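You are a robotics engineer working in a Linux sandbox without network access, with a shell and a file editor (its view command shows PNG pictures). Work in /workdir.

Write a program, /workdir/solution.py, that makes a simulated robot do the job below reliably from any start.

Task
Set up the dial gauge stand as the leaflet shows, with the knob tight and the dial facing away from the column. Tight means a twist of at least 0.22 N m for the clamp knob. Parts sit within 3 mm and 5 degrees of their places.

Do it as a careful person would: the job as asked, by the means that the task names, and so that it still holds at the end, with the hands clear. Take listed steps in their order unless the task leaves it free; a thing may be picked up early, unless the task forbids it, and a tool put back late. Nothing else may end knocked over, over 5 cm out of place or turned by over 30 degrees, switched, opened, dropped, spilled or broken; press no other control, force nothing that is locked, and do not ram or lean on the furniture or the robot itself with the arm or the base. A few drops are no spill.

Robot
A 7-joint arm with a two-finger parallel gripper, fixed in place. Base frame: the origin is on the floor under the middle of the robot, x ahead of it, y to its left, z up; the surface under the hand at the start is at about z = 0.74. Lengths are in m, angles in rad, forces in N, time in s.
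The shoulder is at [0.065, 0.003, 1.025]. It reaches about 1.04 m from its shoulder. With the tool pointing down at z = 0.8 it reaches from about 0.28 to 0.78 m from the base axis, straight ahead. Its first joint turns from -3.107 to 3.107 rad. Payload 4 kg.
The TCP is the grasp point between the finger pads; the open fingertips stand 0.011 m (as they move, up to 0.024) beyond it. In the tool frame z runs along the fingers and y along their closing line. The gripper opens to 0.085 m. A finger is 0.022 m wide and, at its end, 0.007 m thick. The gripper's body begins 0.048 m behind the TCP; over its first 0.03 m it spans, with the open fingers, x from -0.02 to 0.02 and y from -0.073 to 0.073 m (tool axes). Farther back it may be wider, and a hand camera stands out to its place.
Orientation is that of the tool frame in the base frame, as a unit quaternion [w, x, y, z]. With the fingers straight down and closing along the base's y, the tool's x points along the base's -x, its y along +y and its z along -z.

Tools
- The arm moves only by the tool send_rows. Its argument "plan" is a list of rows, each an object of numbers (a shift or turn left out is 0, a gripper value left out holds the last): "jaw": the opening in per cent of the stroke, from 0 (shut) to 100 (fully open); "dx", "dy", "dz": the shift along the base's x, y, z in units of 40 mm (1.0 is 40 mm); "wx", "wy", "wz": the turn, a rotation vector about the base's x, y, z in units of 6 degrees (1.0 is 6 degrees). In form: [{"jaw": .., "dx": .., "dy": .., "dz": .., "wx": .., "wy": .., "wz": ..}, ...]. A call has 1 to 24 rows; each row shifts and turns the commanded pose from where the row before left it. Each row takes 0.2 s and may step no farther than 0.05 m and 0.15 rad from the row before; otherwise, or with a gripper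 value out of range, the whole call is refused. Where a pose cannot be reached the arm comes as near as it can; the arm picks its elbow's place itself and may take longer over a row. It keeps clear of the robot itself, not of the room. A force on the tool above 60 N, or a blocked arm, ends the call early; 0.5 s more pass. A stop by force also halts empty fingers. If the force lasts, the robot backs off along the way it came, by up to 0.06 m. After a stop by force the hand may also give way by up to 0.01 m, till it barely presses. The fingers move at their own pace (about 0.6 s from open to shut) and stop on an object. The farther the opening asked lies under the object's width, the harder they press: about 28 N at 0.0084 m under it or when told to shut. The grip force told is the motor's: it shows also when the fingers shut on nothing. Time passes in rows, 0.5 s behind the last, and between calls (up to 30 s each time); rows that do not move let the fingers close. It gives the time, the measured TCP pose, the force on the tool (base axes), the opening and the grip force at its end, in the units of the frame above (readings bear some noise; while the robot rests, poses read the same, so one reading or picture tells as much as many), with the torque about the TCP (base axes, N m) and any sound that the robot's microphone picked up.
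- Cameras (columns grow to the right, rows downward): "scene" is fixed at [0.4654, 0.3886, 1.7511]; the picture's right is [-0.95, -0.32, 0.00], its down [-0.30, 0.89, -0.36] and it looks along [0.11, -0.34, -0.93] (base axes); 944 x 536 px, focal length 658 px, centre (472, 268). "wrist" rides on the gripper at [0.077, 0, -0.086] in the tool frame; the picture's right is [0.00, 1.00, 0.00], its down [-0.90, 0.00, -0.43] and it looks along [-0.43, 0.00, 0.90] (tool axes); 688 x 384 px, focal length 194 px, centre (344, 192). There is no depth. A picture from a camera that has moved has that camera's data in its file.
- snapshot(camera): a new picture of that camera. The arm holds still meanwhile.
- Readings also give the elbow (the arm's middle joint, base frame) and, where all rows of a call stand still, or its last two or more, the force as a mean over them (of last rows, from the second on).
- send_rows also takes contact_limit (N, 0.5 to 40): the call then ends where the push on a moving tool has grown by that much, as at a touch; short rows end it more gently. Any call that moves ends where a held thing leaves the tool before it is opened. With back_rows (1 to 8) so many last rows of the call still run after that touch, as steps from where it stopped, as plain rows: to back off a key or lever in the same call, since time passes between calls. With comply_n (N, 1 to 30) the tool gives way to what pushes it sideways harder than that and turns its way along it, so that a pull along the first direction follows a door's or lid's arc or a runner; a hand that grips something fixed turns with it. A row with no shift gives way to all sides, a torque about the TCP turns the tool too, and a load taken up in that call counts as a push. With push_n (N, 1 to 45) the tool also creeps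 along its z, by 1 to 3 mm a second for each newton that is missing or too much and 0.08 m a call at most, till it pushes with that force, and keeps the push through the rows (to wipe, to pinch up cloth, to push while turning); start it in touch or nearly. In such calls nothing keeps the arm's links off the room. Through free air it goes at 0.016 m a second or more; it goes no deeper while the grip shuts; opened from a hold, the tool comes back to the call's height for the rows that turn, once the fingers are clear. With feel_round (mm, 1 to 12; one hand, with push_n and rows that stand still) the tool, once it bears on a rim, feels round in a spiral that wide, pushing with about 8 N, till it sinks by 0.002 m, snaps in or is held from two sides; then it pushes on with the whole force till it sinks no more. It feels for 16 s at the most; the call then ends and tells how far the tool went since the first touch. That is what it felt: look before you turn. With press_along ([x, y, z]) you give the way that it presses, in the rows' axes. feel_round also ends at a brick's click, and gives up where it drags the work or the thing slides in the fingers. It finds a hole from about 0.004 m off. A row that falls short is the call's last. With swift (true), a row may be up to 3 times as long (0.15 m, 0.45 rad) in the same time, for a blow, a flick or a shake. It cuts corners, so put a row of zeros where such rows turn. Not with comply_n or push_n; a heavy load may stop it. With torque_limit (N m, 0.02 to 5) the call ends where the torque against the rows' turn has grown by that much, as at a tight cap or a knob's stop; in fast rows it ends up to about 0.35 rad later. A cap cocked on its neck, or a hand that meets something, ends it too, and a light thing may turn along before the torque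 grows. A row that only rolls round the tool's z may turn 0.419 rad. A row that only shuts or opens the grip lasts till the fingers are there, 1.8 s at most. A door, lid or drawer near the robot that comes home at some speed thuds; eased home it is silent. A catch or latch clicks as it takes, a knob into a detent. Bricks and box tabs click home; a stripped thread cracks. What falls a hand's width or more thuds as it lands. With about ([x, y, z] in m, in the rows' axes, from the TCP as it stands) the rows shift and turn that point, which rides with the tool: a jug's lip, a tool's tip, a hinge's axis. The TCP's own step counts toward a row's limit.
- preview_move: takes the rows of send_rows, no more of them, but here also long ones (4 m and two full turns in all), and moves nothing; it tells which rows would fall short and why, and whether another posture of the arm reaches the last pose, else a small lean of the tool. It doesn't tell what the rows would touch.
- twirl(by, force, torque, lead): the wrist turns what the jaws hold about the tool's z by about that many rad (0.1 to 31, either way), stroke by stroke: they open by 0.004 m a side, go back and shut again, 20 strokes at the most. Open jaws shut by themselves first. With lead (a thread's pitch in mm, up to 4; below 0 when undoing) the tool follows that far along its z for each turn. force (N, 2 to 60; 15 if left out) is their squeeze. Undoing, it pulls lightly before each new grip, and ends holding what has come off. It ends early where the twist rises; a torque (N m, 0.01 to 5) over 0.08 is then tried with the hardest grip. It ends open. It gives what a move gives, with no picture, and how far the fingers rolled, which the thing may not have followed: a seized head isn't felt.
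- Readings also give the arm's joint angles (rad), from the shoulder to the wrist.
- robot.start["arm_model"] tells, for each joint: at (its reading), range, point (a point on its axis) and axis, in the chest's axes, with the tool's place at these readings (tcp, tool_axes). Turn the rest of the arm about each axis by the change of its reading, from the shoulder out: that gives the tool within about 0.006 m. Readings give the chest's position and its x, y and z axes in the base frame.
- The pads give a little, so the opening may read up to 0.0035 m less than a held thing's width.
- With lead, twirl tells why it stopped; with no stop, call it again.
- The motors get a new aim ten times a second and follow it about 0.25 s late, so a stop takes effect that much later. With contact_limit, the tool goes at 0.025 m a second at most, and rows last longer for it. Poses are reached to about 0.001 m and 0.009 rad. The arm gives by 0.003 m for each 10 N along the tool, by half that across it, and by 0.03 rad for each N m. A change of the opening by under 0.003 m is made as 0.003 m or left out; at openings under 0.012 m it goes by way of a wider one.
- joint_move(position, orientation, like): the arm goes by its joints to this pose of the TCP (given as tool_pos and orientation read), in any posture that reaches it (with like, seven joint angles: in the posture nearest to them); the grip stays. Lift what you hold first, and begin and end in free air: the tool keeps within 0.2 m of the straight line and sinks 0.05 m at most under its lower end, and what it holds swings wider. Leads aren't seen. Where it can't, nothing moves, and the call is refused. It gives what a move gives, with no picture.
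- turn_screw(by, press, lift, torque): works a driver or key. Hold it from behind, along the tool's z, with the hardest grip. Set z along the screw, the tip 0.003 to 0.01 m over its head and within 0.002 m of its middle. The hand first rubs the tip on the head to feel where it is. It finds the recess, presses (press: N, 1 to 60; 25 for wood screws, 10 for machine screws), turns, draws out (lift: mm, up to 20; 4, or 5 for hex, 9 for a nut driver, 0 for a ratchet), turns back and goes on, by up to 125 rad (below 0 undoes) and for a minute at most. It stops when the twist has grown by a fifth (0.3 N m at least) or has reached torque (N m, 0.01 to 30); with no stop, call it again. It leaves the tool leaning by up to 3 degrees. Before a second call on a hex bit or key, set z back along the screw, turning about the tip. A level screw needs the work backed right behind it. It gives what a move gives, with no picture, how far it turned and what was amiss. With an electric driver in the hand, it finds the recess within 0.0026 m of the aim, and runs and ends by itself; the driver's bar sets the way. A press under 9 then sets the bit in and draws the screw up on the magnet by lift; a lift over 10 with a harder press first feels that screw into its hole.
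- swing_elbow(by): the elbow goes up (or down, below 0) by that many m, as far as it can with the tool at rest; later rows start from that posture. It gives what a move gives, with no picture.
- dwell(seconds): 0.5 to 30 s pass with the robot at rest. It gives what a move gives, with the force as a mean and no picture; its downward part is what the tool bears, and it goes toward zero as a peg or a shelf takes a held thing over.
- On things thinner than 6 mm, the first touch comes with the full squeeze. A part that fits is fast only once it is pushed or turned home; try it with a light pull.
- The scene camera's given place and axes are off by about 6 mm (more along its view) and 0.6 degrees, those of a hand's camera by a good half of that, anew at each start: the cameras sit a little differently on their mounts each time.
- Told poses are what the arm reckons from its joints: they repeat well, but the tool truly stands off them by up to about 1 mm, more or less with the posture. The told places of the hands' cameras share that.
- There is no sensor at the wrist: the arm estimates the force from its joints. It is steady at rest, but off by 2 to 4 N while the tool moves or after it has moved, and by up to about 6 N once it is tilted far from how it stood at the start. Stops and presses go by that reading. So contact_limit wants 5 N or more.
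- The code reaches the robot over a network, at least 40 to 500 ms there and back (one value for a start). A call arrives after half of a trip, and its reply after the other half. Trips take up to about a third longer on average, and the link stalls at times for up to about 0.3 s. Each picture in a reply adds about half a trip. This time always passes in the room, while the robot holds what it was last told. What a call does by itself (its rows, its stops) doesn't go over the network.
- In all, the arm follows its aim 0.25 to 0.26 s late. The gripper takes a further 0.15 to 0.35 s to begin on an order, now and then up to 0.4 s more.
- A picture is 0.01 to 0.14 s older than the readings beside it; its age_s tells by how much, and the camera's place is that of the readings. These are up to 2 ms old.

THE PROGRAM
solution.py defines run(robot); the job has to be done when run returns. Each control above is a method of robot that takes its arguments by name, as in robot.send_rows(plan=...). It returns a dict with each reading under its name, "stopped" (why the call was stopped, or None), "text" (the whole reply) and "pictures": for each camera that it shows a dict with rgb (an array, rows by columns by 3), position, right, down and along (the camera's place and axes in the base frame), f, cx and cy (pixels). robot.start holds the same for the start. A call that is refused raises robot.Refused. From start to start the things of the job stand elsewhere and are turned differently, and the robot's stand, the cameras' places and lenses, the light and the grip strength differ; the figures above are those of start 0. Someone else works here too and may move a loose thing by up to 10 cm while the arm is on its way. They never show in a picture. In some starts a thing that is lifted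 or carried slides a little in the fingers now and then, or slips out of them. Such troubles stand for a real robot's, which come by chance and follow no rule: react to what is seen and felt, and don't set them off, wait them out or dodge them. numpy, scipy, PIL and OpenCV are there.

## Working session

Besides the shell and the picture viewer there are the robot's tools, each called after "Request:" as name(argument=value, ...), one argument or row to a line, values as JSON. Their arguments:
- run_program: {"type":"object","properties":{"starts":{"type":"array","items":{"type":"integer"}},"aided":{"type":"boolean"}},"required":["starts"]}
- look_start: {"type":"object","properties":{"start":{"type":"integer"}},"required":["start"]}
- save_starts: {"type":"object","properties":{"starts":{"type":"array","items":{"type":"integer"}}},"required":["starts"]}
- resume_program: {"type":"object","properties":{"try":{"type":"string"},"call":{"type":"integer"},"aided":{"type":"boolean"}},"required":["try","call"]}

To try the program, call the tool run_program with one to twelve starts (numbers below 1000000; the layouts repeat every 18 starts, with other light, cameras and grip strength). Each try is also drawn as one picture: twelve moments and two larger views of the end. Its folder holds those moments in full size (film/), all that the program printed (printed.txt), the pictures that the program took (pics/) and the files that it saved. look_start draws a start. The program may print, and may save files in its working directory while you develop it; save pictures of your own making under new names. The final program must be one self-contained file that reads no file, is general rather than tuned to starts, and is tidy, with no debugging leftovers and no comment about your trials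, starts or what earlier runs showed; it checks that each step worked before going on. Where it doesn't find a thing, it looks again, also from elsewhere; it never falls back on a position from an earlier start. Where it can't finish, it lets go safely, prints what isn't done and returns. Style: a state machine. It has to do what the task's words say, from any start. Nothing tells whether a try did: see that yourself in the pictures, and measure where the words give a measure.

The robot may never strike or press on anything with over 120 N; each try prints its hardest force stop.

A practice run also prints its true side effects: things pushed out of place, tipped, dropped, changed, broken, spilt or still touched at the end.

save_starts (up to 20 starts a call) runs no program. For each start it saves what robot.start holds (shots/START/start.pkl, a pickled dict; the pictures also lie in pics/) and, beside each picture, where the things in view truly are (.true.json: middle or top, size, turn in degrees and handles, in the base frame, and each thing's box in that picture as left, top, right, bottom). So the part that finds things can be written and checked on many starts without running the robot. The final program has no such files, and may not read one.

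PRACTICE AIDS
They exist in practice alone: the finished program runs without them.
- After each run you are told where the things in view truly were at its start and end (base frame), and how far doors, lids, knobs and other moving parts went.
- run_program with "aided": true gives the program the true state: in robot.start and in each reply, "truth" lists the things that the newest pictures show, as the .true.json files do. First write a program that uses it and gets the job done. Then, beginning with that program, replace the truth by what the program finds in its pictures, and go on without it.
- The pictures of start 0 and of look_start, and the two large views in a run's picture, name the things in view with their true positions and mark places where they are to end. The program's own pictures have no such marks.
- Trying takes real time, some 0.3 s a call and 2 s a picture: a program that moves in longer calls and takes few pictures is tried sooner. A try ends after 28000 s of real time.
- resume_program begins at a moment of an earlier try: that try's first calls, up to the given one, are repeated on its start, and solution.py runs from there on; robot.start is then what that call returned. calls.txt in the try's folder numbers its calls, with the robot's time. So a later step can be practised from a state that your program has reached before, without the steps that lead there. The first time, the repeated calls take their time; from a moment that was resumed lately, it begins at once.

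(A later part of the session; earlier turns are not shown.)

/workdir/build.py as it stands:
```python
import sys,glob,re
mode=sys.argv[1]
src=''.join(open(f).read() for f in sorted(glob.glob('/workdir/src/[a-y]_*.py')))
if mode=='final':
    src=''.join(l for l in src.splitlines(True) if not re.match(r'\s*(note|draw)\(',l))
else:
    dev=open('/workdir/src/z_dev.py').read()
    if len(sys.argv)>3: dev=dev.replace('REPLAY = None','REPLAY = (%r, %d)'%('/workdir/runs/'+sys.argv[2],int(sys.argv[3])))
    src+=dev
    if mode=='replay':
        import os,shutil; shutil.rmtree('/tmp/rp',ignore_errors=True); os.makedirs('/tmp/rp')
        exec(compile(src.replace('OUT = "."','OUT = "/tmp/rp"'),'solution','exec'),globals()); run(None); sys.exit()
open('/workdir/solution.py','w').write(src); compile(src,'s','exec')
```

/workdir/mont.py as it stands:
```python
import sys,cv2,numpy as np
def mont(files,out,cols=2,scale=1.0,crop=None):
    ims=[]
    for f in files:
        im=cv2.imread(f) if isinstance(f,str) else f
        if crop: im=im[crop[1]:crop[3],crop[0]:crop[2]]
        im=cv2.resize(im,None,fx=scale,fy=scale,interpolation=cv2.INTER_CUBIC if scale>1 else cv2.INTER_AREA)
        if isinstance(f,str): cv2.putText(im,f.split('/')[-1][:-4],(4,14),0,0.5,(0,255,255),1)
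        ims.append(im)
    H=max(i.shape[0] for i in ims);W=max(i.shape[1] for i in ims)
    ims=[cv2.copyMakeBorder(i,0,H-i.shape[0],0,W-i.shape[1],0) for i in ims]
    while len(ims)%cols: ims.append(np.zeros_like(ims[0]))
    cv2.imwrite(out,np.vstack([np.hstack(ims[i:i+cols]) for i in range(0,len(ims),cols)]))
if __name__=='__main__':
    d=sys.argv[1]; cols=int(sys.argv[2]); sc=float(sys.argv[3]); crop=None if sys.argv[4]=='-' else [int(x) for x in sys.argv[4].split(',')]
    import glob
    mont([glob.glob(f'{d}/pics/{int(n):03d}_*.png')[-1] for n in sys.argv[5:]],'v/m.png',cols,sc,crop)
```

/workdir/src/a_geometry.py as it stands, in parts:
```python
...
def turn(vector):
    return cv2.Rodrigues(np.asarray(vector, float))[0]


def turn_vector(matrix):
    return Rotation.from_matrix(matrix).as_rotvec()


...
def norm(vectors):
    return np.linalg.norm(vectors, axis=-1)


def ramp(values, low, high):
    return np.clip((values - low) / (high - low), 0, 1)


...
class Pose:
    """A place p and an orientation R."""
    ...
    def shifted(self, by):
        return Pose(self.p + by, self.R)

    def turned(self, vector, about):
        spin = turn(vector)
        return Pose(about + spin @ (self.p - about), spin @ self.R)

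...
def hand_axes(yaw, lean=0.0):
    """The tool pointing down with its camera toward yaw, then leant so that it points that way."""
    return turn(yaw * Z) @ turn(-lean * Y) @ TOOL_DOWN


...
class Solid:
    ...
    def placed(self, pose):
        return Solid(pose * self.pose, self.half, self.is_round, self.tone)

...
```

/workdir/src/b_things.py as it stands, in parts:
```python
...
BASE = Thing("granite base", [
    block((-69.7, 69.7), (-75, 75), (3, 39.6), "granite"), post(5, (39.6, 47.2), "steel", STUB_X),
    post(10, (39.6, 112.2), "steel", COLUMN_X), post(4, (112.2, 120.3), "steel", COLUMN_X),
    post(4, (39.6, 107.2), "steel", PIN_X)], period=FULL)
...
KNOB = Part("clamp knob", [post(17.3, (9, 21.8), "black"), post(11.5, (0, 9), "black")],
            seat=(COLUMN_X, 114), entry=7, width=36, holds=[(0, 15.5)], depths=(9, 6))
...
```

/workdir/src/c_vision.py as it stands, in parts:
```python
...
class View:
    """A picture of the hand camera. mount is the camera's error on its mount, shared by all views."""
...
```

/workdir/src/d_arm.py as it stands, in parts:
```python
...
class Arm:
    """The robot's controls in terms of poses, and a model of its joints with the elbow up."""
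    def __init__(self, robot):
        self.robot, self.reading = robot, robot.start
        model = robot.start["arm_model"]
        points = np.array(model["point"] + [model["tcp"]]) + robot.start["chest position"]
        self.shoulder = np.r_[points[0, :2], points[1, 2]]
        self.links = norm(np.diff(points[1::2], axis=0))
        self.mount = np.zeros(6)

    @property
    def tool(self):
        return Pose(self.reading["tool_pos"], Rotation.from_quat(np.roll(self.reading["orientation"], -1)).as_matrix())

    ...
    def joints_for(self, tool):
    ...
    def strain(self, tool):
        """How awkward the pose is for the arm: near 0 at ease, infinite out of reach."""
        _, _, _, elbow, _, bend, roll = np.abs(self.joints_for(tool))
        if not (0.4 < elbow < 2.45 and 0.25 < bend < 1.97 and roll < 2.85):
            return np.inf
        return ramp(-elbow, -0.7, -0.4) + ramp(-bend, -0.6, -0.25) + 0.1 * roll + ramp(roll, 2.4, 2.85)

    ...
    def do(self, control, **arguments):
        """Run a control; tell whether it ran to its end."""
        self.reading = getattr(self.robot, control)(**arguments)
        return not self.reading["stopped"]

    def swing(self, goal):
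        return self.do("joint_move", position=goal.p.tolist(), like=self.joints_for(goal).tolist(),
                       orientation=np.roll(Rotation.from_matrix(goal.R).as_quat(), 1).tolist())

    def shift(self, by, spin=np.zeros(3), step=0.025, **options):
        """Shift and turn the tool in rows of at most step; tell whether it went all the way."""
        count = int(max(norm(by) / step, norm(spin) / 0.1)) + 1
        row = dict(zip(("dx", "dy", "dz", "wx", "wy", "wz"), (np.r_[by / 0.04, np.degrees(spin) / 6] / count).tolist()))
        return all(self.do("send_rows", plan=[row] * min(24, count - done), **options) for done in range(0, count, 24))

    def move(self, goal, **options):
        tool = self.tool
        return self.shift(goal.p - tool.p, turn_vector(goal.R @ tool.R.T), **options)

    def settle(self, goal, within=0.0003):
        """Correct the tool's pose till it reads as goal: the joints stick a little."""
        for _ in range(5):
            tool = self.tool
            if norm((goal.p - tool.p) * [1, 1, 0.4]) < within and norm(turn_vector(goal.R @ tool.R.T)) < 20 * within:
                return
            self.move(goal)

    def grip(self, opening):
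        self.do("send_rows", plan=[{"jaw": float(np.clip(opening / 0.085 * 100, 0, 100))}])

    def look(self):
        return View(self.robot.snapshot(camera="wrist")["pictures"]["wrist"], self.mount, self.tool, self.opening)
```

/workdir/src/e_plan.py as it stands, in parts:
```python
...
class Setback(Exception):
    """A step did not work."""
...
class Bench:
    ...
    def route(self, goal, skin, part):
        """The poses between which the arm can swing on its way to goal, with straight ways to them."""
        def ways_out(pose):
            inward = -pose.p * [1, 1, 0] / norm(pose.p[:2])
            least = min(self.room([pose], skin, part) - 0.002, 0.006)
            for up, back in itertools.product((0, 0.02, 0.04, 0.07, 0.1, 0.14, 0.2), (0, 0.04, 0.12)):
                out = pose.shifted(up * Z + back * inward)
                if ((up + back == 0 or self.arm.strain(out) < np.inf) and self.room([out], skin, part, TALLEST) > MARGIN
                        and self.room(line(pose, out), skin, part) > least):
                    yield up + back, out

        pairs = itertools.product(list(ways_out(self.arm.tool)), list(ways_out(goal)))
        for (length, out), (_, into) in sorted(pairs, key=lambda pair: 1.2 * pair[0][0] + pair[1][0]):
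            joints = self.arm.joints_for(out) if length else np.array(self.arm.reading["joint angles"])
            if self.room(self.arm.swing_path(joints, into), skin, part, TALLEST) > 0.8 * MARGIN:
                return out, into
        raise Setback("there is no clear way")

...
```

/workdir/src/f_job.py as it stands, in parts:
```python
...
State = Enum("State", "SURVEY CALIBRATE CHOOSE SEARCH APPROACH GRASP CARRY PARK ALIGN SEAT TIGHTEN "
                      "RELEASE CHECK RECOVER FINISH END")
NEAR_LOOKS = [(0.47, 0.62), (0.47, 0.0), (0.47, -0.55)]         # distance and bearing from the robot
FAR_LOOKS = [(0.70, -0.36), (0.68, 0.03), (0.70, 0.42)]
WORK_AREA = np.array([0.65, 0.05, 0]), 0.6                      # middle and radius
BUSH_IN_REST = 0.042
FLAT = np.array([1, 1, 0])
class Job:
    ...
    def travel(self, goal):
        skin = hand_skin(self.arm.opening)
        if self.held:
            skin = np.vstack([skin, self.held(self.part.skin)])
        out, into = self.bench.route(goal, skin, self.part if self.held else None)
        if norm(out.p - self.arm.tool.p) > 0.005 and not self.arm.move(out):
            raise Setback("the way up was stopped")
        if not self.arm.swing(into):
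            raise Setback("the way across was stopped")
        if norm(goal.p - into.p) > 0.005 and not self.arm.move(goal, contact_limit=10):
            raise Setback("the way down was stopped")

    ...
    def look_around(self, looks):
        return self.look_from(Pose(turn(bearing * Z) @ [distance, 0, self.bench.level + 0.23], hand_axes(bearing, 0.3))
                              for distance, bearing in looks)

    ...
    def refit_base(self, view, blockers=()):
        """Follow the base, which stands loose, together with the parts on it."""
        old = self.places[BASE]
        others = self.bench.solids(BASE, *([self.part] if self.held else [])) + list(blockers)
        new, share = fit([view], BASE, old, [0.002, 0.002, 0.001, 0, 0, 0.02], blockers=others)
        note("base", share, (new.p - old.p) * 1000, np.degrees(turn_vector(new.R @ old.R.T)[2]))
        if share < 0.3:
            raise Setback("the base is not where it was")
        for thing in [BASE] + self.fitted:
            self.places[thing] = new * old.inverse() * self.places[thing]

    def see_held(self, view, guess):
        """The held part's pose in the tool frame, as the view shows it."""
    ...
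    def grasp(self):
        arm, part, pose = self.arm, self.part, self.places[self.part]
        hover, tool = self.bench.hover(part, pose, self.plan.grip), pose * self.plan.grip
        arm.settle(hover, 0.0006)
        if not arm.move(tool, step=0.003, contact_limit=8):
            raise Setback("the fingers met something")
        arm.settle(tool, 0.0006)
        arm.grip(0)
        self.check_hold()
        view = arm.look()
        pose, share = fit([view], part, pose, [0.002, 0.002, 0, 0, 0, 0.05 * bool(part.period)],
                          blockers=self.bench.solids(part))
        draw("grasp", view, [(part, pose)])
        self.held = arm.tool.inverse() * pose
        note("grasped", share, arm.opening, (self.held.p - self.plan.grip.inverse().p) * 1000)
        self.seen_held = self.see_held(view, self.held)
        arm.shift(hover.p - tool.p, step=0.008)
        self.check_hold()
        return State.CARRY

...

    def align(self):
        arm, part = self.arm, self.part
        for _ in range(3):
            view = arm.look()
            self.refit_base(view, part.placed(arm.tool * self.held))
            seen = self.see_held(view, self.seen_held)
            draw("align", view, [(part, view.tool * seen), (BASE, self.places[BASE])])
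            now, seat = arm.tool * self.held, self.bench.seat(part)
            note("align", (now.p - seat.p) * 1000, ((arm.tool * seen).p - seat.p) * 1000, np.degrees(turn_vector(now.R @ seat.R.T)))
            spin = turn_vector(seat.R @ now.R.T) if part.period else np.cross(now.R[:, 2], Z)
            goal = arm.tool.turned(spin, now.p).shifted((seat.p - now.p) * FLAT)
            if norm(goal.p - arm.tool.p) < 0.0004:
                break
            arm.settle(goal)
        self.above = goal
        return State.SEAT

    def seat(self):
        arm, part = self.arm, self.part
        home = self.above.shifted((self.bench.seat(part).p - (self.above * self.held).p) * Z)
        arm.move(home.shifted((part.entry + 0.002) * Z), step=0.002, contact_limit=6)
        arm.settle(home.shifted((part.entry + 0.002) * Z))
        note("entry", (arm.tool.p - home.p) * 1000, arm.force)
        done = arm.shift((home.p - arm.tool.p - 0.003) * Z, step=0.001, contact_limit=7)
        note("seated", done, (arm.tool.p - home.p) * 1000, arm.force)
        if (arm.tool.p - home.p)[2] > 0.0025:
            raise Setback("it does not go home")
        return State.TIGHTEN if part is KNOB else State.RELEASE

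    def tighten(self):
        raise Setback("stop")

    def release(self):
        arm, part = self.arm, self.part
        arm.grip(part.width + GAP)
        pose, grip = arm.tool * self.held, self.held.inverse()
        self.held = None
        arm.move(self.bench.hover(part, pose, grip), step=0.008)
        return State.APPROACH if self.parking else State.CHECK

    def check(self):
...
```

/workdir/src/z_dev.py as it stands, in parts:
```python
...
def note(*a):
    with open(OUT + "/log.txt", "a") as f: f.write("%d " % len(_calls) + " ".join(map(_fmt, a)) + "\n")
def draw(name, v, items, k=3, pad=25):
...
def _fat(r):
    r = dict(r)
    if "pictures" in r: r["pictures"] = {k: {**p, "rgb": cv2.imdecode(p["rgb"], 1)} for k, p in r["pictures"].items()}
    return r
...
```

```bash
cd /workdir; cut -c1-210 runs/009_start1/log.txt | sed -n '1,400p' | grep -v "^[0-9]*   \. joint_move" | head -150
```

```text
0 STATE SURVEY None
6 find granite base 0.5641 P[0.6889 0.0348 0.7400|x [1. 0. 0.] z [0. 0. 1.]]
6 leaflet None
12 STATE CALIBRATE None
24 calibrated 0.7621 P[0.6852 0.0399 0.7390|x [1. 0. 0.] z [0. 0. 1.]] [  2.51  -0.9    3.02  -0.43 -10.33  -3.26] [0.7368 0.1364 0.5227 0.1634]
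24 find flanged bush 0.6806 P[0.7405 -0.1575 0.7810|x [1. 0. 0.] z [0. 0. 1.]]
24 find gauge rest 0.9501 P[0.7423 -0.1875 0.7390|x [-0.06  1.    0.  ] z [0. 0. 1.]]
24 find gauge bracket 0.9326 P[0.6874 0.2872 0.7390|x [-0.2   0.98  0.  ] z [0. 0. 1.]]
24 find dial gauge 0.6191 P[0.6426 -0.1574 0.7390|x [-0.96 -0.3   0.  ] z [0. 0. 1.]]
24 find clamp knob 0.5991 P[0.6699 -0.0979 0.7390|x [1. 0. 0.] z [0. 0. 1.]]
24 find height sleeve 0.8581 P[0.6285 0.2138 0.7390|x [1. 0. 0.] z [0. 0. 1.]]
24 find grooved anvil 0.9748 P[0.5880 -0.0752 0.7390|x [1. 0. 0.] z [0. 0. 1.]]
24 find setting cylinder 0.9499 P[0.5323 0.0806 0.7390|x [1. 0. 0.] z [0. 0. 1.]]
24 STATE CHOOSE None
24 STATE APPROACH grooved anvil
24 plan False 0.01869 P[0.5880 -0.0752 0.7640|x [ 0.97 -0.26  0.  ] z [ 0.  0. -1.]] P[0.6532 0.0399 0.8040|x [1. 0. 0.] z [ 0.  0. -1.]]
25   . send_rows 1x[0 0 0]  [0.6857 0.0777 0.899] F [-0.4 -1 0.2] w 0.0561 0.1 t 63.5 
26   . send_rows 2x[-39.7  -4.5   0. ]  [0.6456 0.0734 0.8986] F [0.1 -1 0.2] w 0.0561 0.1 t 65 
28   . send_rows 3x[  0.3   0.  -70. ] {'contact_limit': 10} [0.588 -0.0754 0.7842] F [1.7 0.2 2.3] w 0.0561 0 t 74.5 
29 find grooved anvil 0.9839 P[0.5875 -0.0749 0.7390|x [1. 0. 0.] z [0. 0. 1.]]
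29 moved 0.6131 [-0.55  0.27  0.  ]
29 STATE GRASP grooved anvil
30   . send_rows 1x[-0.5  0.5  0.1]  [0.5876 -0.0744 0.7843] F [1.6 0.7 2.1] w 0.0561 0.1 t 75.5 
31   . send_rows 7x[ -0.1  -0.5 -20.3] {'contact_limit': 8} [0.588 -0.0752 0.7642] F [0.1 -0.3 0.5] w 0.0561 0 t 77.5 
32   . send_rows 1x[-0.5  0.3 -0.2]  [0.5878 -0.0749 0.7641] F [1.6 0.1 0.7] w 0.0561 0 t 78.3 
33   . send_rows 1x[0 0 0]  [0.5869 -0.0748 0.7641] F [2.3 1.3 1.5] w 0.0437 40.7 t 80.4 
34 grasped 0.8988 0.0437 [-0.43  0.71  0.13]
34 held 0.8472 [ 0.18 -0.08 -0.39] [ 0.02 -0.57 -0.  ]
35   . send_rows 3x[ 0.   0.  20.4]  [0.5881 -0.075 0.785] F [0.3 0 -1.3] w 0.0437 41 t 81.9 
35 STATE CARRY grooved anvil
36   . send_rows 3x[ 0.  0. 70.]  [0.5873 -0.0751 0.8552] F [0.8 -0.1 0] w 0.0437 41 t 83.5 
38   . send_rows 1x[  0.1  -0.6 -19.5] {'contact_limit': 10} [0.6534 0.0396 0.8277] F [0.6 0.8 0.4] w 0.0437 40.6 t 86.3 
38 STATE ALIGN grooved anvil
39 base 0.7735 [-0.33  0.16 -0.24] -0.2213
39 held 0.8676 [-0.07 -0.14  0.19] [-0.02 -0.41 -0.  ]
39 align [-0.06 -1.21 23.84] [ 0.05 -0.99 24.04] [ 0.39  0.08 15.1 ]
40   . send_rows 1x[ 0.   1.4 -0. ]  [0.6542 0.0414 0.8291] F [0.7 0.4 0.5] w 0.0437 40.9 t 87.4 
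41   . send_rows 1x[-0.8 -0.4 -1.4]  [0.6531 0.041 0.8271] F [0.8 -0.4 -0.8] w 0.0437 41 t 88.2 
42   . send_rows 1x[ 0.3 -0.   0.6]  [0.6535 0.0409 0.8276] F [1.5 -0.9 -0.6] w 0.0437 40.9 t 88.9 
43   . send_rows 1x[-0.1  0.1  0.1]  [0.6534 0.0409 0.8284] F [1.4 0.4 0.1] w 0.0437 40.7 t 89.7 
44   . send_rows 1x[ 0.   0.1 -0.7]  [0.6533 0.0408 0.8267] F [-0.1 -0.1 0] w 0.0437 40.8 t 90.5 
45 base 0.8018 [ 0.08 -0.07 -0.05] -0.03543
45 held 0.8651 [-0.12 -0.02  0.11] [ 0.01 -0.55  0.  ]
45 align [-0.08 -0.2  22.89] [-0.03 -0.11 23.18] [-0.23 -0.19 15.25]
45 STATE SEAT grooved anvil
46   . send_rows 7x[  0.2   0.1 -12.9] {'contact_limit': 6} [0.6534 0.0418 0.8145] F [0.4 -0.3 -0.1] w 0.0437 40.6 t 92.8 
47   . send_rows 1x[ 0.1 -0.9 -0.7]  [0.6529 0.04 0.8139] F [-0.2 -0.5 -0.9] w 0.0437 41 t 93.5 
48   . send_rows 1x[ 0.6  0.9 -0.1]  [0.6534 0.0414 0.8138] F [-0.6 -0.1 -1.5] w 0.0437 40.8 t 95.1 
49   . send_rows 1x[ 0.1 -0.5  0. ]  [0.654 0.0407 0.8139] F [-0.1 0.7 0.6] w 0.0437 40.6 t 96.6 
50   . send_rows 1x[-0.5  0.2 -0.1]  [0.6538 0.0407 0.8131] F [-0.1 0.6 0.7] w 0.0437 40.3 t 97.4 
51   . send_rows 1x[-0.3  0.2  0.7]  [0.6536 0.0416 0.8136] F [1 -0.4 -0.3] w 0.0437 40.4 t 98.2 
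51 entry [0.13 0.68 9.79] [ 1.  -0.4 -0.3]
52   . send_rows 13x[  0.    0.  -12.8] {'contact_limit': 7} [0.6534 0.0412 0.8041] F [-0.3 -0.8 4.8] w 0.0437 40.6 t 101.3 
52 seated True [-0.07  0.28  0.29] [-0.3 -0.8  4.8]
52 STATE RELEASE grooved anvil
53   . send_rows 1x[0 0 0]  [0.6534 0.0411 0.8042] F [1.4 -1 1.6] w 0.0561 0.1 t 102.9 
54   . send_rows 3x[ 0.   0.  20.5]  [0.6531 0.041 0.8218] F [1.7 0.8 0.3] w 0.0561 0.1 t 104.1 
54 STATE CHECK grooved anvil
55 base 0.8151 [ 0.18 -0.04  0.06] 0.0655
55 check 0.8378 [-1.02 -0.02 -0.1 ]
55 STATE CHOOSE grooved anvil
55 STATE APPROACH setting cylinder
55 plan False 0.01624 P[0.5323 0.0806 0.7671|x [0.97 0.26 0.  ] z [ 0.  0. -1.]] P[0.6531 0.0401 0.8208|x [ 1. -0.  0.] z [ 0.  0. -1.]]
56   . send_rows 1x[0 0 0]  [0.6532 0.041 0.8215] F [1.4 0.6 0.4] w 0.0372 0 t 105.7 
57   . send_rows 1x[ 0.  0. 20.]  [0.6533 0.0411 0.8416] F [0.3 0.5 2.2] w 0.0372 0 t 106.9 
59   . send_rows 2x[ -0.   -0.4 -39.8] {'contact_limit': 10} [0.5321 0.0804 0.7935] F [1.2 -0.7 2.2] w 0.0372 0.1 t 111.1 
60 find setting cylinder 0.9335 P[0.5326 0.0808 0.7390|x [1. 0. 0.] z [0. 0. 1.]]
60 moved 0.353 [0.33 0.12 0.  ]
60 STATE GRASP setting cylinder
61   . send_rows 1x[0.5 0.4 0.5]  [0.5323 0.0805 0.794] F [1.2 -0.9 2.2] w 0.0372 0 t 112.1 
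62   . send_rows 9x[  0.3   0.3 -26.9] {'contact_limit': 8} [0.5324 0.0804 0.7668] F [0.7 -0.3 1.8] w 0.0372 0.1 t 114.5 
63   . send_rows 1x[0 0 0]  [0.5325 0.0806 0.7681] F [0.4 0.9 1.9] w 0.0248 40.5 t 115.6 
64 grasped 0.565 0.0248 [0.06 1.36 1.04]
64 held 0.5956 [-0.46 -0.04  0.23] [ 0.   -1.08 -0.  ]
65   . send_rows 4x[ 0.  0. 27.]  [0.5324 0.0803 0.7943] F [0.8 0 1] w 0.0248 40.5 t 117.2 
65 STATE CARRY setting cylinder
66   . send_rows 3x[ 0.  0. 70.]  [0.5323 0.0805 0.8643] F [0.8 0 0.9] w 0.0248 41.2 t 118.7 
68   . send_rows 1x[  0.1   0.2 -19.7] {'contact_limit': 10} [0.6532 0.0415 0.8377] F [0.5 -0.3 1] w 0.0248 40.7 t 122.2 
68 STATE ALIGN setting cylinder
69 base 0.8321 [-0.2   0.   -0.21] -0.05933
69 held 0.8088 [-0.47 -0.34  0.92] [ 0.01 -0.68  0.  ]
69 align [ 0.25 -0.13 16.04] [-0.67  0.26 14.89] [ -0.01   0.07 -15.21]
69 STATE SEAT setting cylinder
70   . send_rows 8x[ -0.3   0.1 -14. ] {'contact_limit': 6} [0.6534 0.0417 0.8238] F [1 1.1 1.7] w 0.0248 40.9 t 124.6 
71   . send_rows 1x[-0.5 -0.1 -0.1]  [0.6526 0.0411 0.823] F [1.3 -1 1.4] w 0.0248 40.4 t 125.4 
72   . send_rows 1x[0.3 0.5 0.7]  [0.6531 0.0427 0.8242] F [0 -0.6 0.3] w 0.0248 40.1 t 126.1 
73   . send_rows 1x[-0.2 -1.1 -0.5]  [0.6526 0.041 0.8237] F [0.1 0.1 1.4] w 0.0248 40.9 t 126.9 
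74   . send_rows 1x[ 0.3  0.6 -0. ]  [0.6534 0.0415 0.8237] F [-0.1 1 0.9] w 0.0248 41 t 127.7 
75   . send_rows 1x[-0.5  0.1 -0. ]  [0.652 0.042 0.8235] F [0.9 -0.5 0.4] w 0.0248 40.6 t 128.5 
75 entry [-0.91  0.38  1.84] [ 0.9 -0.5  0.4]
76   . send_rows 5x[ 0.   0.  -4.8] {'contact_limit': 7} [0.6526 0.0421 0.8221] F [-0.5 0 6.2] w 0.0248 40.6 t 130.1 
76 seated True [-0.31  0.48  0.44] [-0.5  0.   6.2]
76 STATE RELEASE setting cylinder
77   . send_rows 1x[0 0 0]  [0.6525 0.042 0.8221] F [1.4 0.2 1.4] w 0.0369 0 t 131.7 
78   . send_rows 4x[ 0.  0. 26.]  [0.6526 0.0416 0.8445] F [0.9 -0.1 0.6] w 0.0369 0 t 133 
78 STATE CHECK setting cylinder
79 base 0.6614 [-0.58 -0.22 -0.57] 0.3627
79 check 0.7792 [-0.32  1.17 -0.19]
79 STATE CHOOSE setting cylinder
79 STATE APPROACH height sleeve
79 plan False 0.01563 P[0.6285 0.2138 0.7870|x [0.97 0.26 0.  ] z [ 0.  0. -1.]] P[0.7124 0.0398 0.8260|x [1. 0. 0.] z [ 0.  0. -1.]]
80   . send_rows 1x[0 0 0]  [0.6526 0.0416 0.8444] F [1 0 0.8] w 0.045 0.1 t 134.5 
81   . send_rows 1x[ 0.  0. 20.]  [0.6523 0.0417 0.865] F [1.3 0.7 2.3] w 0.045 0 t 135.7 
83   . send_rows 1x[  0.7   0.  -19.2] {'contact_limit': 10} [0.6294 0.2138 0.8253] F [0 -0.6 1.5] w 0.045 0.1 t 138.7 
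84 find height sleeve 0.9388 P[0.6282 0.2136 0.7390|x [1. 0. 0.] z [0. 0. 1.]]
84 moved 0.3571 [-0.28 -0.22  0.  ]
84 STATE GRASP height sleeve
85   . send_rows 1x[-1.2 -0.2 -0. ]  [0.628 0.2134 0.8255] F [1 0.4 0.7] w 0.045 0.1 t 139.7 
86   . send_rows 13x[  0.2   0.2 -38.5] {'contact_limit': 8} [0.6279 0.2137 0.7871] F [0.2 0.8 1.1] w 0.045 0.2 t 142.9 
87   . send_rows 1x[0 0 0]  [0.6277 0.2136 0.7871] F [0.7 -0.1 1] w 0.0319 40.6 t 144.6 
88 grasped 0.7519 0.0319 [0.26 0.77 0.11]
88 held 0.7836 [-0.15 -0.1  -0.3 ] [ 0.32 -0.61  0.  ]
89   . send_rows 5x[ 0.   0.  38.3]  [0.6278 0.2137 0.8251] F [0.5 0.6 0.3] w 0.0319 40.9 t 146.5 
89 STATE CARRY height sleeve
90   . send_rows 2x[ 0.  0. 40.]  [0.6281 0.2139 0.8658] F [0.4 0.7 -0.2] w 0.0319 40.9 t 147.7 
92   . send_rows 1x[  0.4   0.2 -19.5] {'contact_limit': 10} [0.712 0.0412 0.9149] F [-0.3 0 1] w 0.0319 41 t 150.9 
92 STATE ALIGN height sleeve
93 base 0.7157 [ 0.33 -0.29 -1.7 ] -0.2085
93 held 0.7537 [ 0.18 -0.14 -0.12] [0.08 0.2  0.  ]
93 align [-0.04  0.59 90.51] [-0.02  0.82 90.93] [ -0.05  -0.17 -14.67]
94   . send_rows 1x[ 0.2 -0.6  0. ]  [0.7124 0.04 0.9148] F [0.2 -0.6 0] w 0.0319 40.9 t 151.9 
95   . send_rows 1x[-0.2  0.6  0.1]  [0.7119 0.0407 0.9159] F [0 0.7 -0.3] w 0.0319 40.8 t 152.7 
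96   . send_rows 1x[ 0.3 -0.1 -1. ]  [0.7128 0.0414 0.9146] F [0.7 -1.3 -0.6] w 0.0319 39.9 t 153.5 
97   . send_rows 1x[-0.6 -0.8  0.3]  [0.7123 0.04 0.9147] F [0.4 0.5 0.5] w 0.0319 40.3 t 154.2 
98   . send_rows 1x[-0.1  0.6  0.2]  [0.7118 0.0407 0.9146] F [1.1 1.3 0.4] w 0.0319 40.8 t 155 
99 base 0.6833 [-0.1  -0.02 -0.13] -0.03707
99 held 0.763 [ 0.27 -0.37 -0.23] [0.04 0.2  0.  ]
99 align [-0.14  0.12 90.34] [-0.02  0.6  90.87] [ -0.05  -0.17 -14.63]
99 STATE SEAT height sleeve
100   . send_rows 8x[  0.3  -0.2 -15.3] {'contact_limit': 6} [0.7118 0.0408 0.8997] F [0.1 0.4 1.8] w 0.0319 40.6 t 157.4 
101   . send_rows 1x[ 0.3 -0.3 -0.4]  [0.712 0.0406 0.8996] F [-0.4 0.3 1] w 0.0319 41.2 t 158.2 
102   . send_rows 1x[ 0.1 -0.1 -0.3]  [0.7122 0.0398 0.899] F [0.6 -0.4 -0.1] w 0.0319 40.6 t 159 
103   . send_rows 1x[-0.1  0.7  0.3]  [0.7116 0.0407 0.8989] F [1 0.2 1] w 0.0319 40.7 t 159.8 
104   . send_rows 1x[ 0.5 -0.2  0.4]  [0.7124 0.0412 0.8997] F [0 -0.1 0.6] w 0.0319 41 t 160.5 
105   . send_rows 1x[-0.3 -0.7 -0.4]  [0.712 0.0398 0.8995] F [1.7 0.9 0.1] w 0.0319 40.9 t 161.3 
105 entry [-0.07 -0.71 75.24] [1.7 0.9 0.1]
106   . send_rows 24x[  0.    0.  -23.8] {'contact_limit': 7} [0.7125 0.0406 0.8756] F [0.1 0.5 1] w 0.0319 40.6 t 166.7 
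107   . send_rows 24x[  0.    0.  -23.8] {'contact_limit': 7} [0.7125 0.0406 0.8511] F [-0.1 0.2 0.9] w 0.0319 41 t 172.1 
108   . send_rows 24x[  0.    0.  -23.8] {'contact_limit': 7} [0.7122 0.0406 0.827] F [0.9 -0.3 1.5] w 0.0319 40.5 t 177.4 
109   . send_rows 7x[ 0.   0.  -6.9] {'contact_limit': 7} [0.7123 0.0407 0.8268] F [1 -0.6 2.6] w 0.0319 40.5 t 179.4 stopped in row 7: the force on the tool changed by as much as was asked; the commanded pose 
109 seated False [0.23 0.19 2.54] [ 1.  -0.6  2.6]
109 SETBACK it does not go home
109 cpu 21.76
```

```bash
cd /workdir; cat > t_aim.py <<'E'
import pickle,sys,numpy as np
np.set_printoptions(precision=1,suppress=True,linewidth=200)
s,C=pickle.load(open(f'runs/{sys.argv[1]}/rec.pkl','rb')); aim=None; E={}
for n,(name,k,r) in enumerate(C):
    if name=='snapshot' or isinstance(r,str): continue
    if name=='joint_move': aim=np.array(k['position']); kind='joint'
    elif name=='send_rows':
        d=np.array([sum(w.get(a,0) for w in k['plan']) for a in('dx','dy','dz')])*.04; aim=aim+d; L=np.linalg.norm(d); st=L/len(k['plan'])
        kind='jaw' if L==0 else 'small' if L<.003 else 'slow' if st<.0013 else 'mid' if st<.004 else 'fast'
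    if r['stopped']: print(r['stopped']); print(r['text']); continue
    E.setdefault(kind,[]).append((np.array(r['tool_pos'])-aim)*1000)
for k,e in E.items(): e=np.array(e); print(k,len(e),'mean',e.mean(0),'sd',e.std(0),'max',np.abs(e).max(0)); print('   ',' '.join('%.1f,%.1f,%.1f'%tuple(x) for x in e[:14]))
E
python t_aim.py 009_start1; python -c "
from mont import mont; import glob
mont(sorted(glob.glob('runs/009_start1/ov/*.jpg')),'v/m.png',4,0.62)"
```

```text
stopped in row 7: the force on the tool changed by as much as was asked; the commanded pose now lies on the row's line, as far along as the tool got
clock: 179.4
tool_pos: [0.7123, 0.0407, 0.8268]
orientation: [0.003, 1.0, 0.001, 0.003]
force: [1.0, -0.6, 2.6]
moment: [0.2, 0.14, 0.01]
width: 0.0319
finger_force: 40.5
joint angles: [0.072, 1.014, 0.019, 0.918, -0.01, 1.203, -0.056]
elbow: [0.4172, 0.0198, 1.247]
joints allow a turn about the tool's z of: [3.316, -3.491]
chest position: [0.0, -0.0001, 1.0248]
chest axes: [[1.0, 0.0, 0.0], [0.0, 1.0, 0.0], [0.0, 0.0, 1.0]]
stopped in row 7: the force on the tool changed by as much as was asked; the commanded pose now lies on the row's line, as far along as the tool got
joint 18 mean [-0.1 -0.  -0. ] sd [0.3 0.3 0.4] max [0.7 0.8 0.8]
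    -0.0,0.1,0.3 0.0,-0.8,0.0 -0.1,0.4,-0.4 0.4,0.1,0.4 0.3,0.1,0.5 0.2,0.1,0.0 -0.2,-0.3,0.1 0.2,-0.0,0.1 -0.6,-0.1,-0.3 -0.1,-0.0,0.6 -0.2,-0.1,0.2 -0.2,-0.3,-0.1 -0.3,-0.0,-0.0 -0.1,0.6,-0.5
jaw 8 mean [-0.1 -0.2  0.6] sd [0.2 0.1 1.4] max [0.5 0.4 3. ]
    -0.2,-0.2,0.0 -0.3,-0.0,0.2 0.1,-0.1,2.9 -0.1,-0.2,-0.4 -0.5,-0.3,0.2 0.1,-0.0,3.0 0.2,-0.4,-0.7 -0.4,-0.3,-0.4
fast 17 mean [-0.1 -0.2 -0.3] sd [0.4 0.2 0.5] max [0.9 0.6 0.9]
    -0.5,0.0,-0.4 -0.3,-0.3,-0.2 0.9,-0.2,0.7 0.1,-0.3,0.9 -0.5,-0.5,-0.9 -0.2,-0.2,-0.1 -0.0,-0.1,-0.3 -0.1,0.1,-0.8 -0.6,-0.6,-0.6 -0.7,-0.4,-0.6 -0.0,-0.3,-0.4 0.2,-0.4,-0.6 -0.1,-0.3,-0.1 0.3,-0.1,-0.8
small 29 mean [-0.  -0.1 -0.2] sd [0.3 0.3 0.4] max [0.7 0.7 1. ]
    -0.2,0.2,-0.2 0.6,-0.1,0.2 0.3,-0.0,0.5 0.0,-0.0,-0.1 0.1,-0.1,-0.2 0.1,-0.1,0.5 0.0,-0.3,-0.5 -0.6,-0.3,0.3 -0.7,0.1,0.3 -0.2,-0.1,0.4 0.2,-0.3,-0.3 0.3,0.4,-0.5 -0.4,-0.1,-0.8 0.2,-0.7,-1.0
mid 6 mean [-0.  -0.  -0.3] sd [0.3 0.4 0.4] max [0.6 0.6 1.1]
    0.3,-0.1,0.0 -0.0,0.6,0.2 -0.6,-0.5,-1.1 0.5,-0.2,-0.3 -0.2,-0.2,-0.4 -0.2,0.3,-0.2
slow 5 mean [0.1 0.4 0.9] sd [0.1 0.3 1.7] max [0.2 0.7 3. ]
    0.1,-0.0,2.8 0.2,0.1,3.0 0.2,0.7,0.1 0.2,0.7,-0.6 -0.1,0.7,-1.0
```

View /workdir/v/m.png

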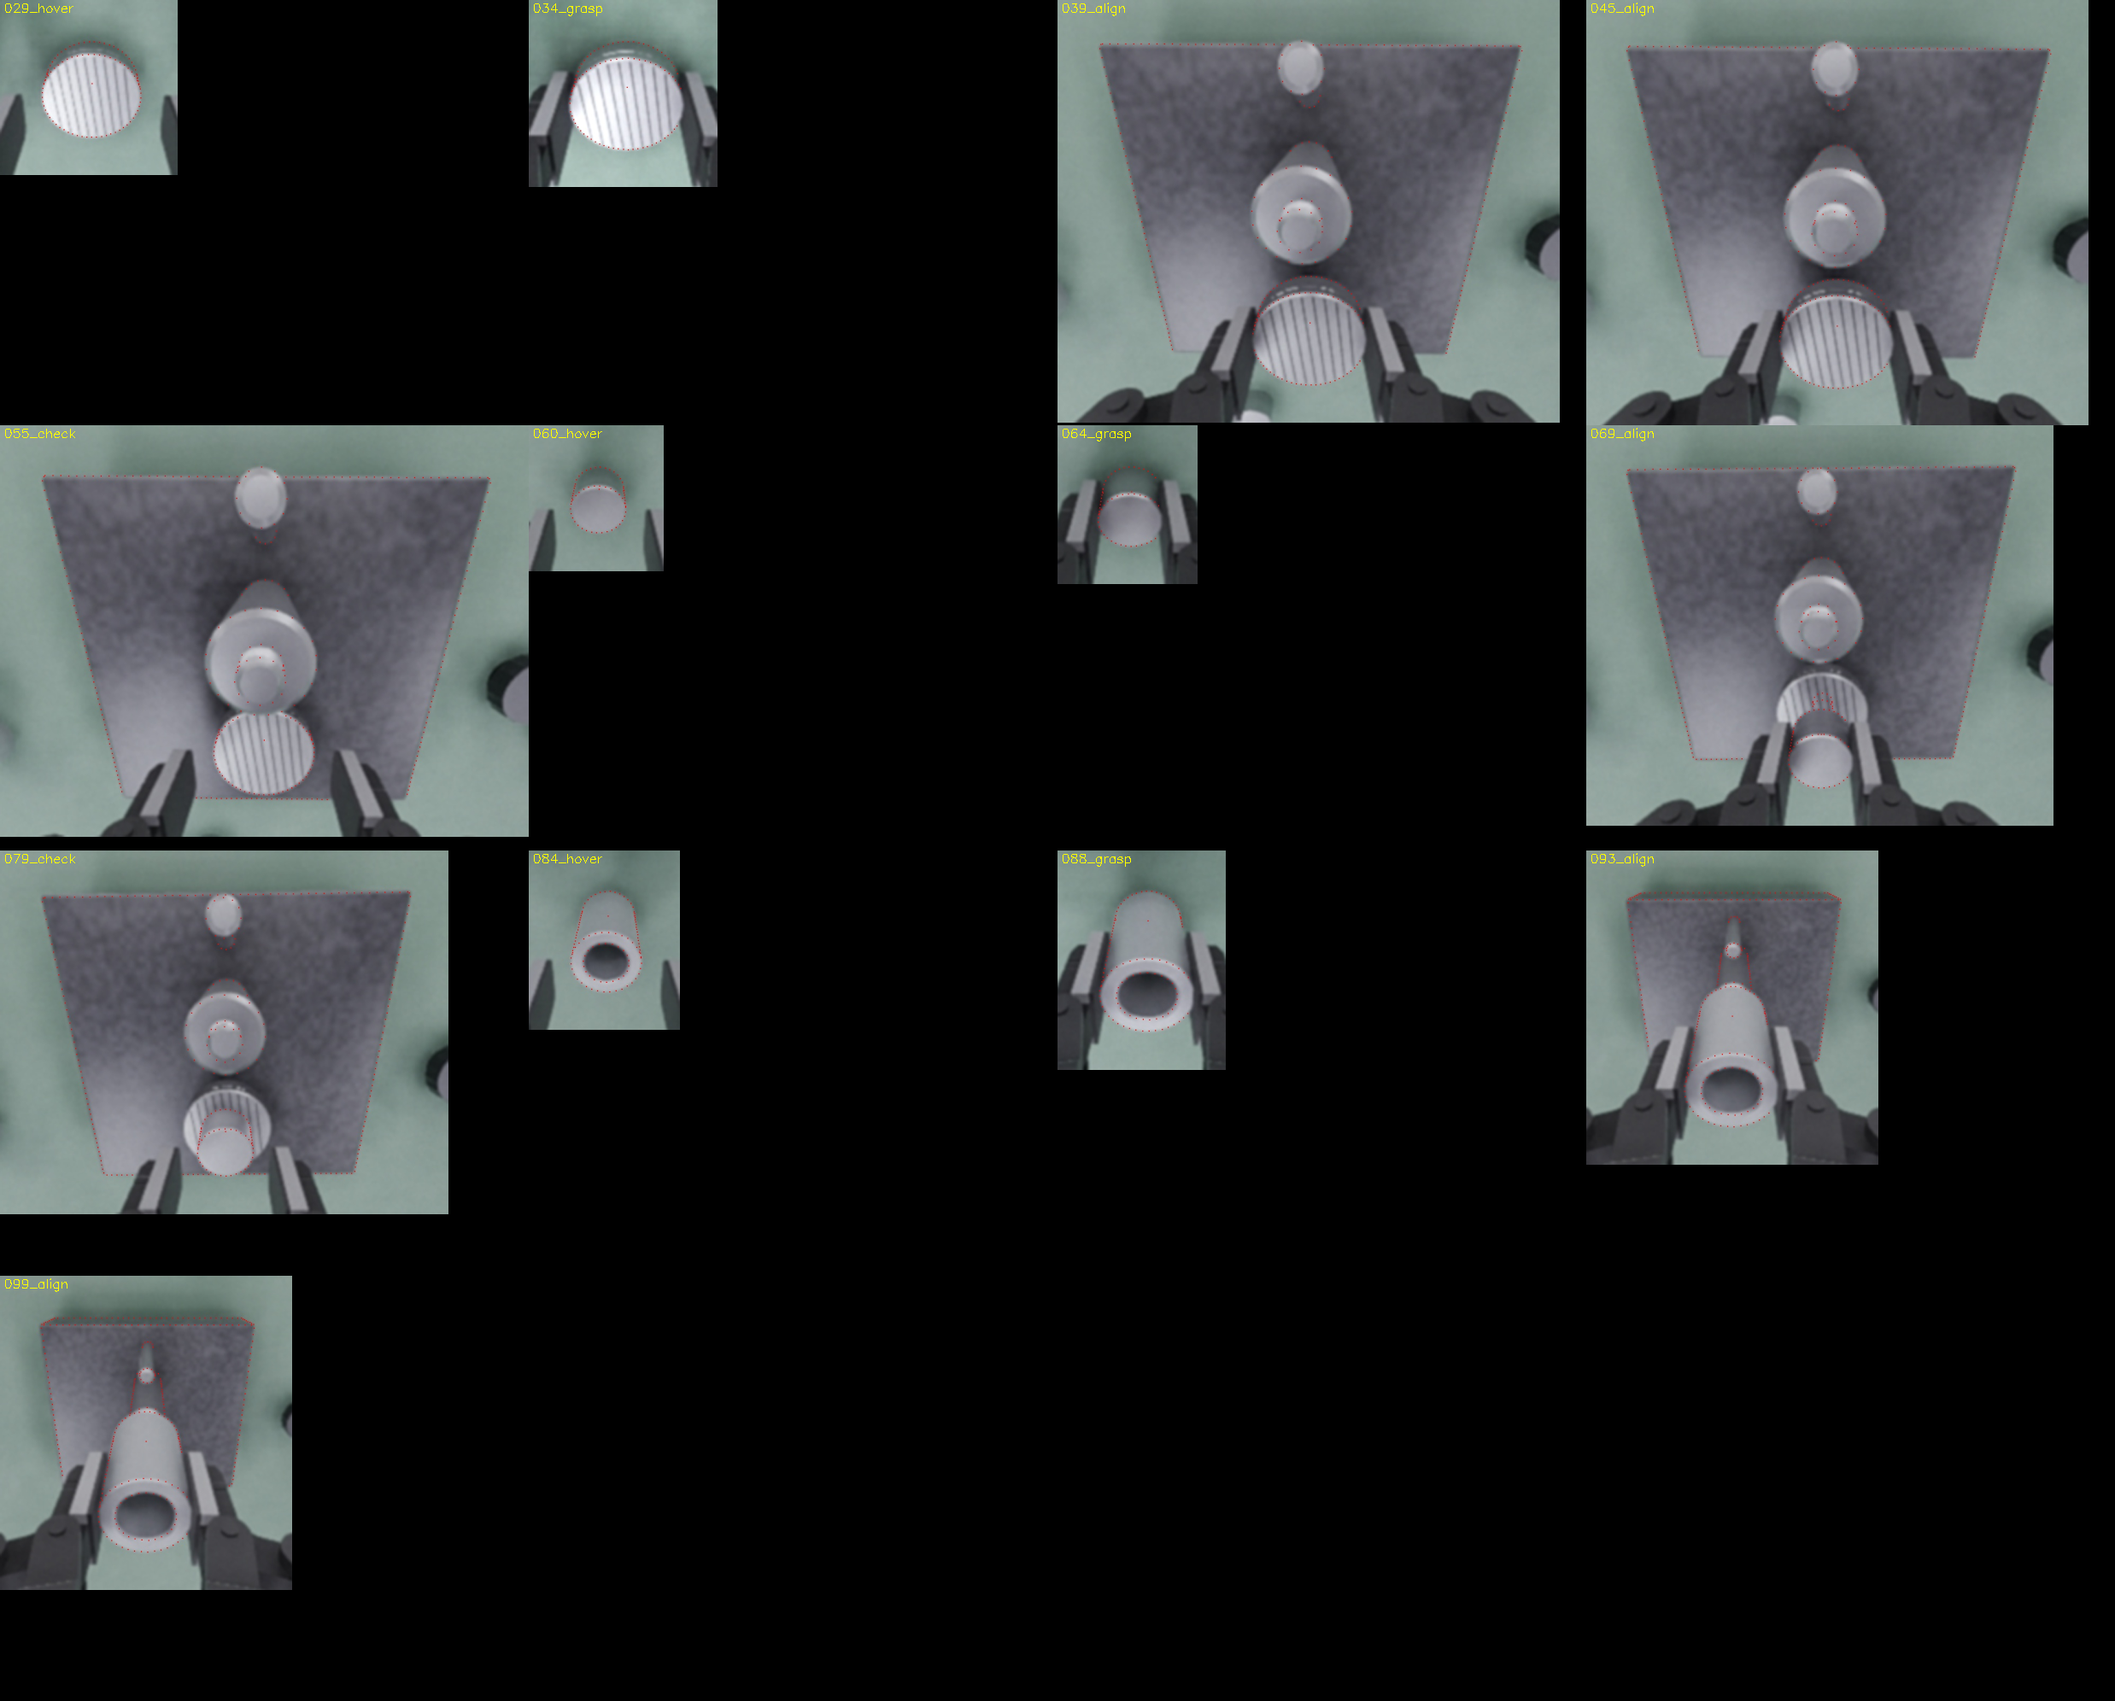

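```bash
cd /workdir; cat > rp.py <<'E'
import sys,glob,pickle,json,time,os
from mont import mont
exec(compile(''.join(open(f).read() for f in sorted(glob.glob('/workdir/src/[a-z]_*.py'))),'src','exec'))
OUT='/tmp/rp'; os.makedirs(OUT,exist_ok=True)
def load(run,mount=None):
    s,C=pickle.load(open(glob.glob(f'/workdir/runs/{run}*')[0]+'/rec.pkl','rb'))
    class R: start=s
    a=Arm(R); V={}
    if mount is not None: a.mount=mount
    for n,(name,k,r) in enumerate(C):
        if isinstance(r,str): continue
        if name=='snapshot': V[n+1]=(lambda r=r,t=a.tool,o=a.opening: View(_fat(r)['pictures']['wrist'],a.mount,t,o))
        elif 'tool_pos' in r: a.reading=r
    return a,V,C
def tones_im(v): return (np.dstack([v.tones['blue']+v.tones['black']*.6,v.tones['bench']*.6,v.tones['steel']])*v.free[...,None]*255).clip(0,255).astype(np.uint8)
def rgb_im(v): return np.clip(v.image,0,255).astype(np.uint8)[...,::-1].copy()
E
python - <<'E'
exec(open('/workdir/rp.py').read())
a,V,C=load('009_start1'); vs=[V[n]() for n in (2,4,6)]
mont([rgb_im(v) for v in vs]+[tones_im(v) for v in vs],'v/m.png',3,.7)
E
```

```text
(no output)
```

View /workdir/v/m.png

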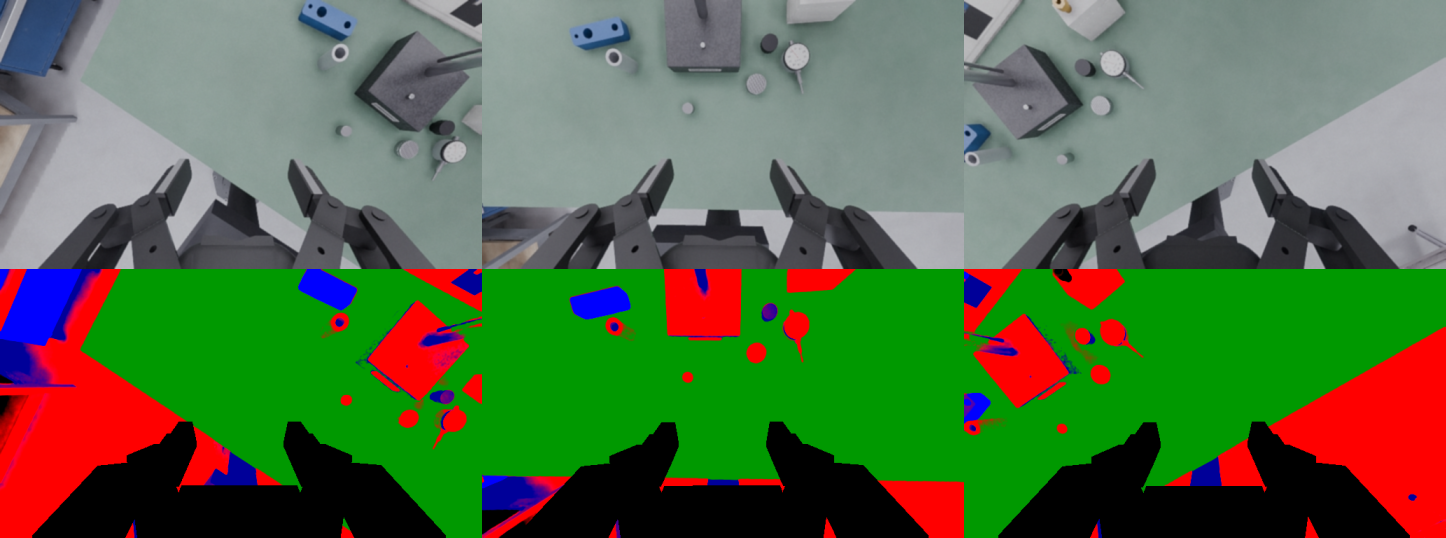

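```bash
cd /workdir; python - <<'E'
import re
def sub(f,a,b,c=1):
    s=open(f).read(); assert a in s,(f,a); open(f,'w').write(s.replace(a,b) if c==0 else s.replace(a,b,c))
def between(f,a,b,new):
    s=open(f).read(); i=s.index(a); j=s.index(b,i); open(f,'w').write(s[:i]+new+s[j:])
open('ed.py','w').write('''def sub(f,a,b,c=1):
    f='/workdir/src/'+f+'.py'; s=open(f).read(); assert a in s,(f,a); open(f,'w').write(s.replace(a,b) if c==0 else s.replace(a,b,c))
def between(f,a,b,new):
    f='/workdir/src/'+f+'.py'; s=open(f).read(); i=s.index(a); j=s.index(b,i) if b else len(s); open(f,'w').write(s[:i]+new+s[j:])
''')
E
python - <<'E'
import sys; sys.path.insert(0,'/workdir')
from ed import *
sub('d_arm','        self.mount = np.zeros(6)\n','        self.mount = np.zeros(6)\n        self.aim = self.tool            # the commanded pose, from which rows go on\n')
sub('d_arm','0.25 < bend < 1.97','bend < 1.97')
sub('d_arm','ramp(-bend, -0.6, -0.25)','2 * ramp(-bend, -0.6, -0.1)')
between('d_arm','    def swing(self','    def grip(','''    def swing(self, goal):
        done = self.do("joint_move", position=goal.p.tolist(), like=self.joints_for(goal).tolist(),
                       orientation=np.roll(Rotation.from_matrix(goal.R).as_quat(), 1).tolist())
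        self.aim = goal if done else self.tool
        return done

    def shift(self, by, spin=np.zeros(3), step=0.025, **options):
        """Shift and turn the tool in rows of at most step; tell whether it went all the way."""
        count = int(max(norm(by) / step, norm(spin) / 0.1)) + 1
        row = dict(zip(("dx", "dy", "dz", "wx", "wy", "wz"), (np.r_[by / 0.04, np.degrees(spin) / 6] / count).tolist()))
        done = all(self.do("send_rows", plan=[row] * min(24, count - sent), **options) for sent in range(0, count, 24))
        share = 1 if done else (self.tool.p - self.aim.p) @ by / (by @ by + 1e-12)
        self.aim = Pose(self.aim.p + share * by, turn(share * spin) @ self.aim.R)
        return done

    def move(self, goal, **options):
        return self.shift(goal.p - self.aim.p, turn_vector(goal.R @ self.aim.R.T), **options)

''')
sub('e_plan','ways_out(self.arm.tool)','ways_out(self.arm.aim)')
between('f_job','NEAR_LOOKS','WORK_AREA','''NEAR_LOOKS = [(0.47, 0.62, 0.3), (0.47, 0, 0.3), (0.47, -0.55, 0.3), (0.6, 0, 0.7)]     # distance, bearing, lean
FAR_LOOKS = [(0.70, -0.36, 0.3), (0.68, 0.03, 0.3), (0.70, 0.42, 0.3)]
''')
sub('f_job','hand_axes(bearing, 0.3))\n                              for distance, bearing in looks','hand_axes(bearing, lean))\n                              for distance, bearing, lean in looks')
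sub('f_job','norm(out.p - self.arm.tool.p) > 0.005','norm(out.p - self.arm.aim.p) > 0.005')
sub('f_job','[0.002, 0.002, 0.001, 0, 0, 0.02]','[0.002, 0.002, 0, 0, 0, 0.02]')
sub('f_job','''        arm.settle(hover, 0.0006)
''','''        arm.move(hover)
''')
sub('f_job','        arm.settle(tool, 0.0006)\n','')
between('f_job','    def align(self)','    def release(','''    def align(self):
        arm, part = self.arm, self.part
        for _ in range(3):
            view = arm.look()
            self.refit_base(view, part.placed(arm.tool * self.held))
            seen = self.see_held(view, self.seen_held)
            draw("align", view, [(part, view.tool * seen), (BASE, self.places[BASE])])
            now, seat = arm.aim * self.held, self.bench.seat(part)
            note("align", (now.p - seat.p) * 1000, ((arm.aim * seen).p - seat.p) * 1000, np.degrees(turn_vector(now.R @ seat.R.T)))
            spin = turn_vector(seat.R @ now.R.T) if part.period else np.cross(now.R[:, 2], Z)
            goal = arm.aim.turned(spin, now.p).shifted((seat.p - now.p) * FLAT)
            far = norm(goal.p - arm.aim.p) > 0.002
            arm.move(goal)
            if not far:
                break
        return State.SEAT

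    def seat(self):
        arm, part = self.arm, self.part
        home = arm.aim.shifted((self.bench.seat(part).p - (arm.aim * self.held).p) * Z)
        arm.move(home.shifted((part.entry + 0.003) * Z), step=0.002, contact_limit=6)
        done = arm.move(home.shifted(-0.004 * Z), step=0.001, contact_limit=7)
        note("seated", done, (arm.tool.p - home.p) * 1000, arm.force)
        view = arm.look()
        draw("seated", view, [(part, view.tool * self.held), (BASE, self.places[BASE])])
        if part is KNOB:
            return State.TIGHTEN
        if (arm.tool.p - home.p)[2] > 0.0025:
            raise Setback("it does not go home")
        return State.RELEASE

    def tighten(self):
        arm = self.arm
        for _ in range(3):
            arm.do("twirl", by=12, force=20, torque=0.3, lead=1.25)
            note(arm.reading["text"])
        arm.aim = arm.tool
        return State.RELEASE

''')
E
python build.py dev
```

```text
(no output)
```

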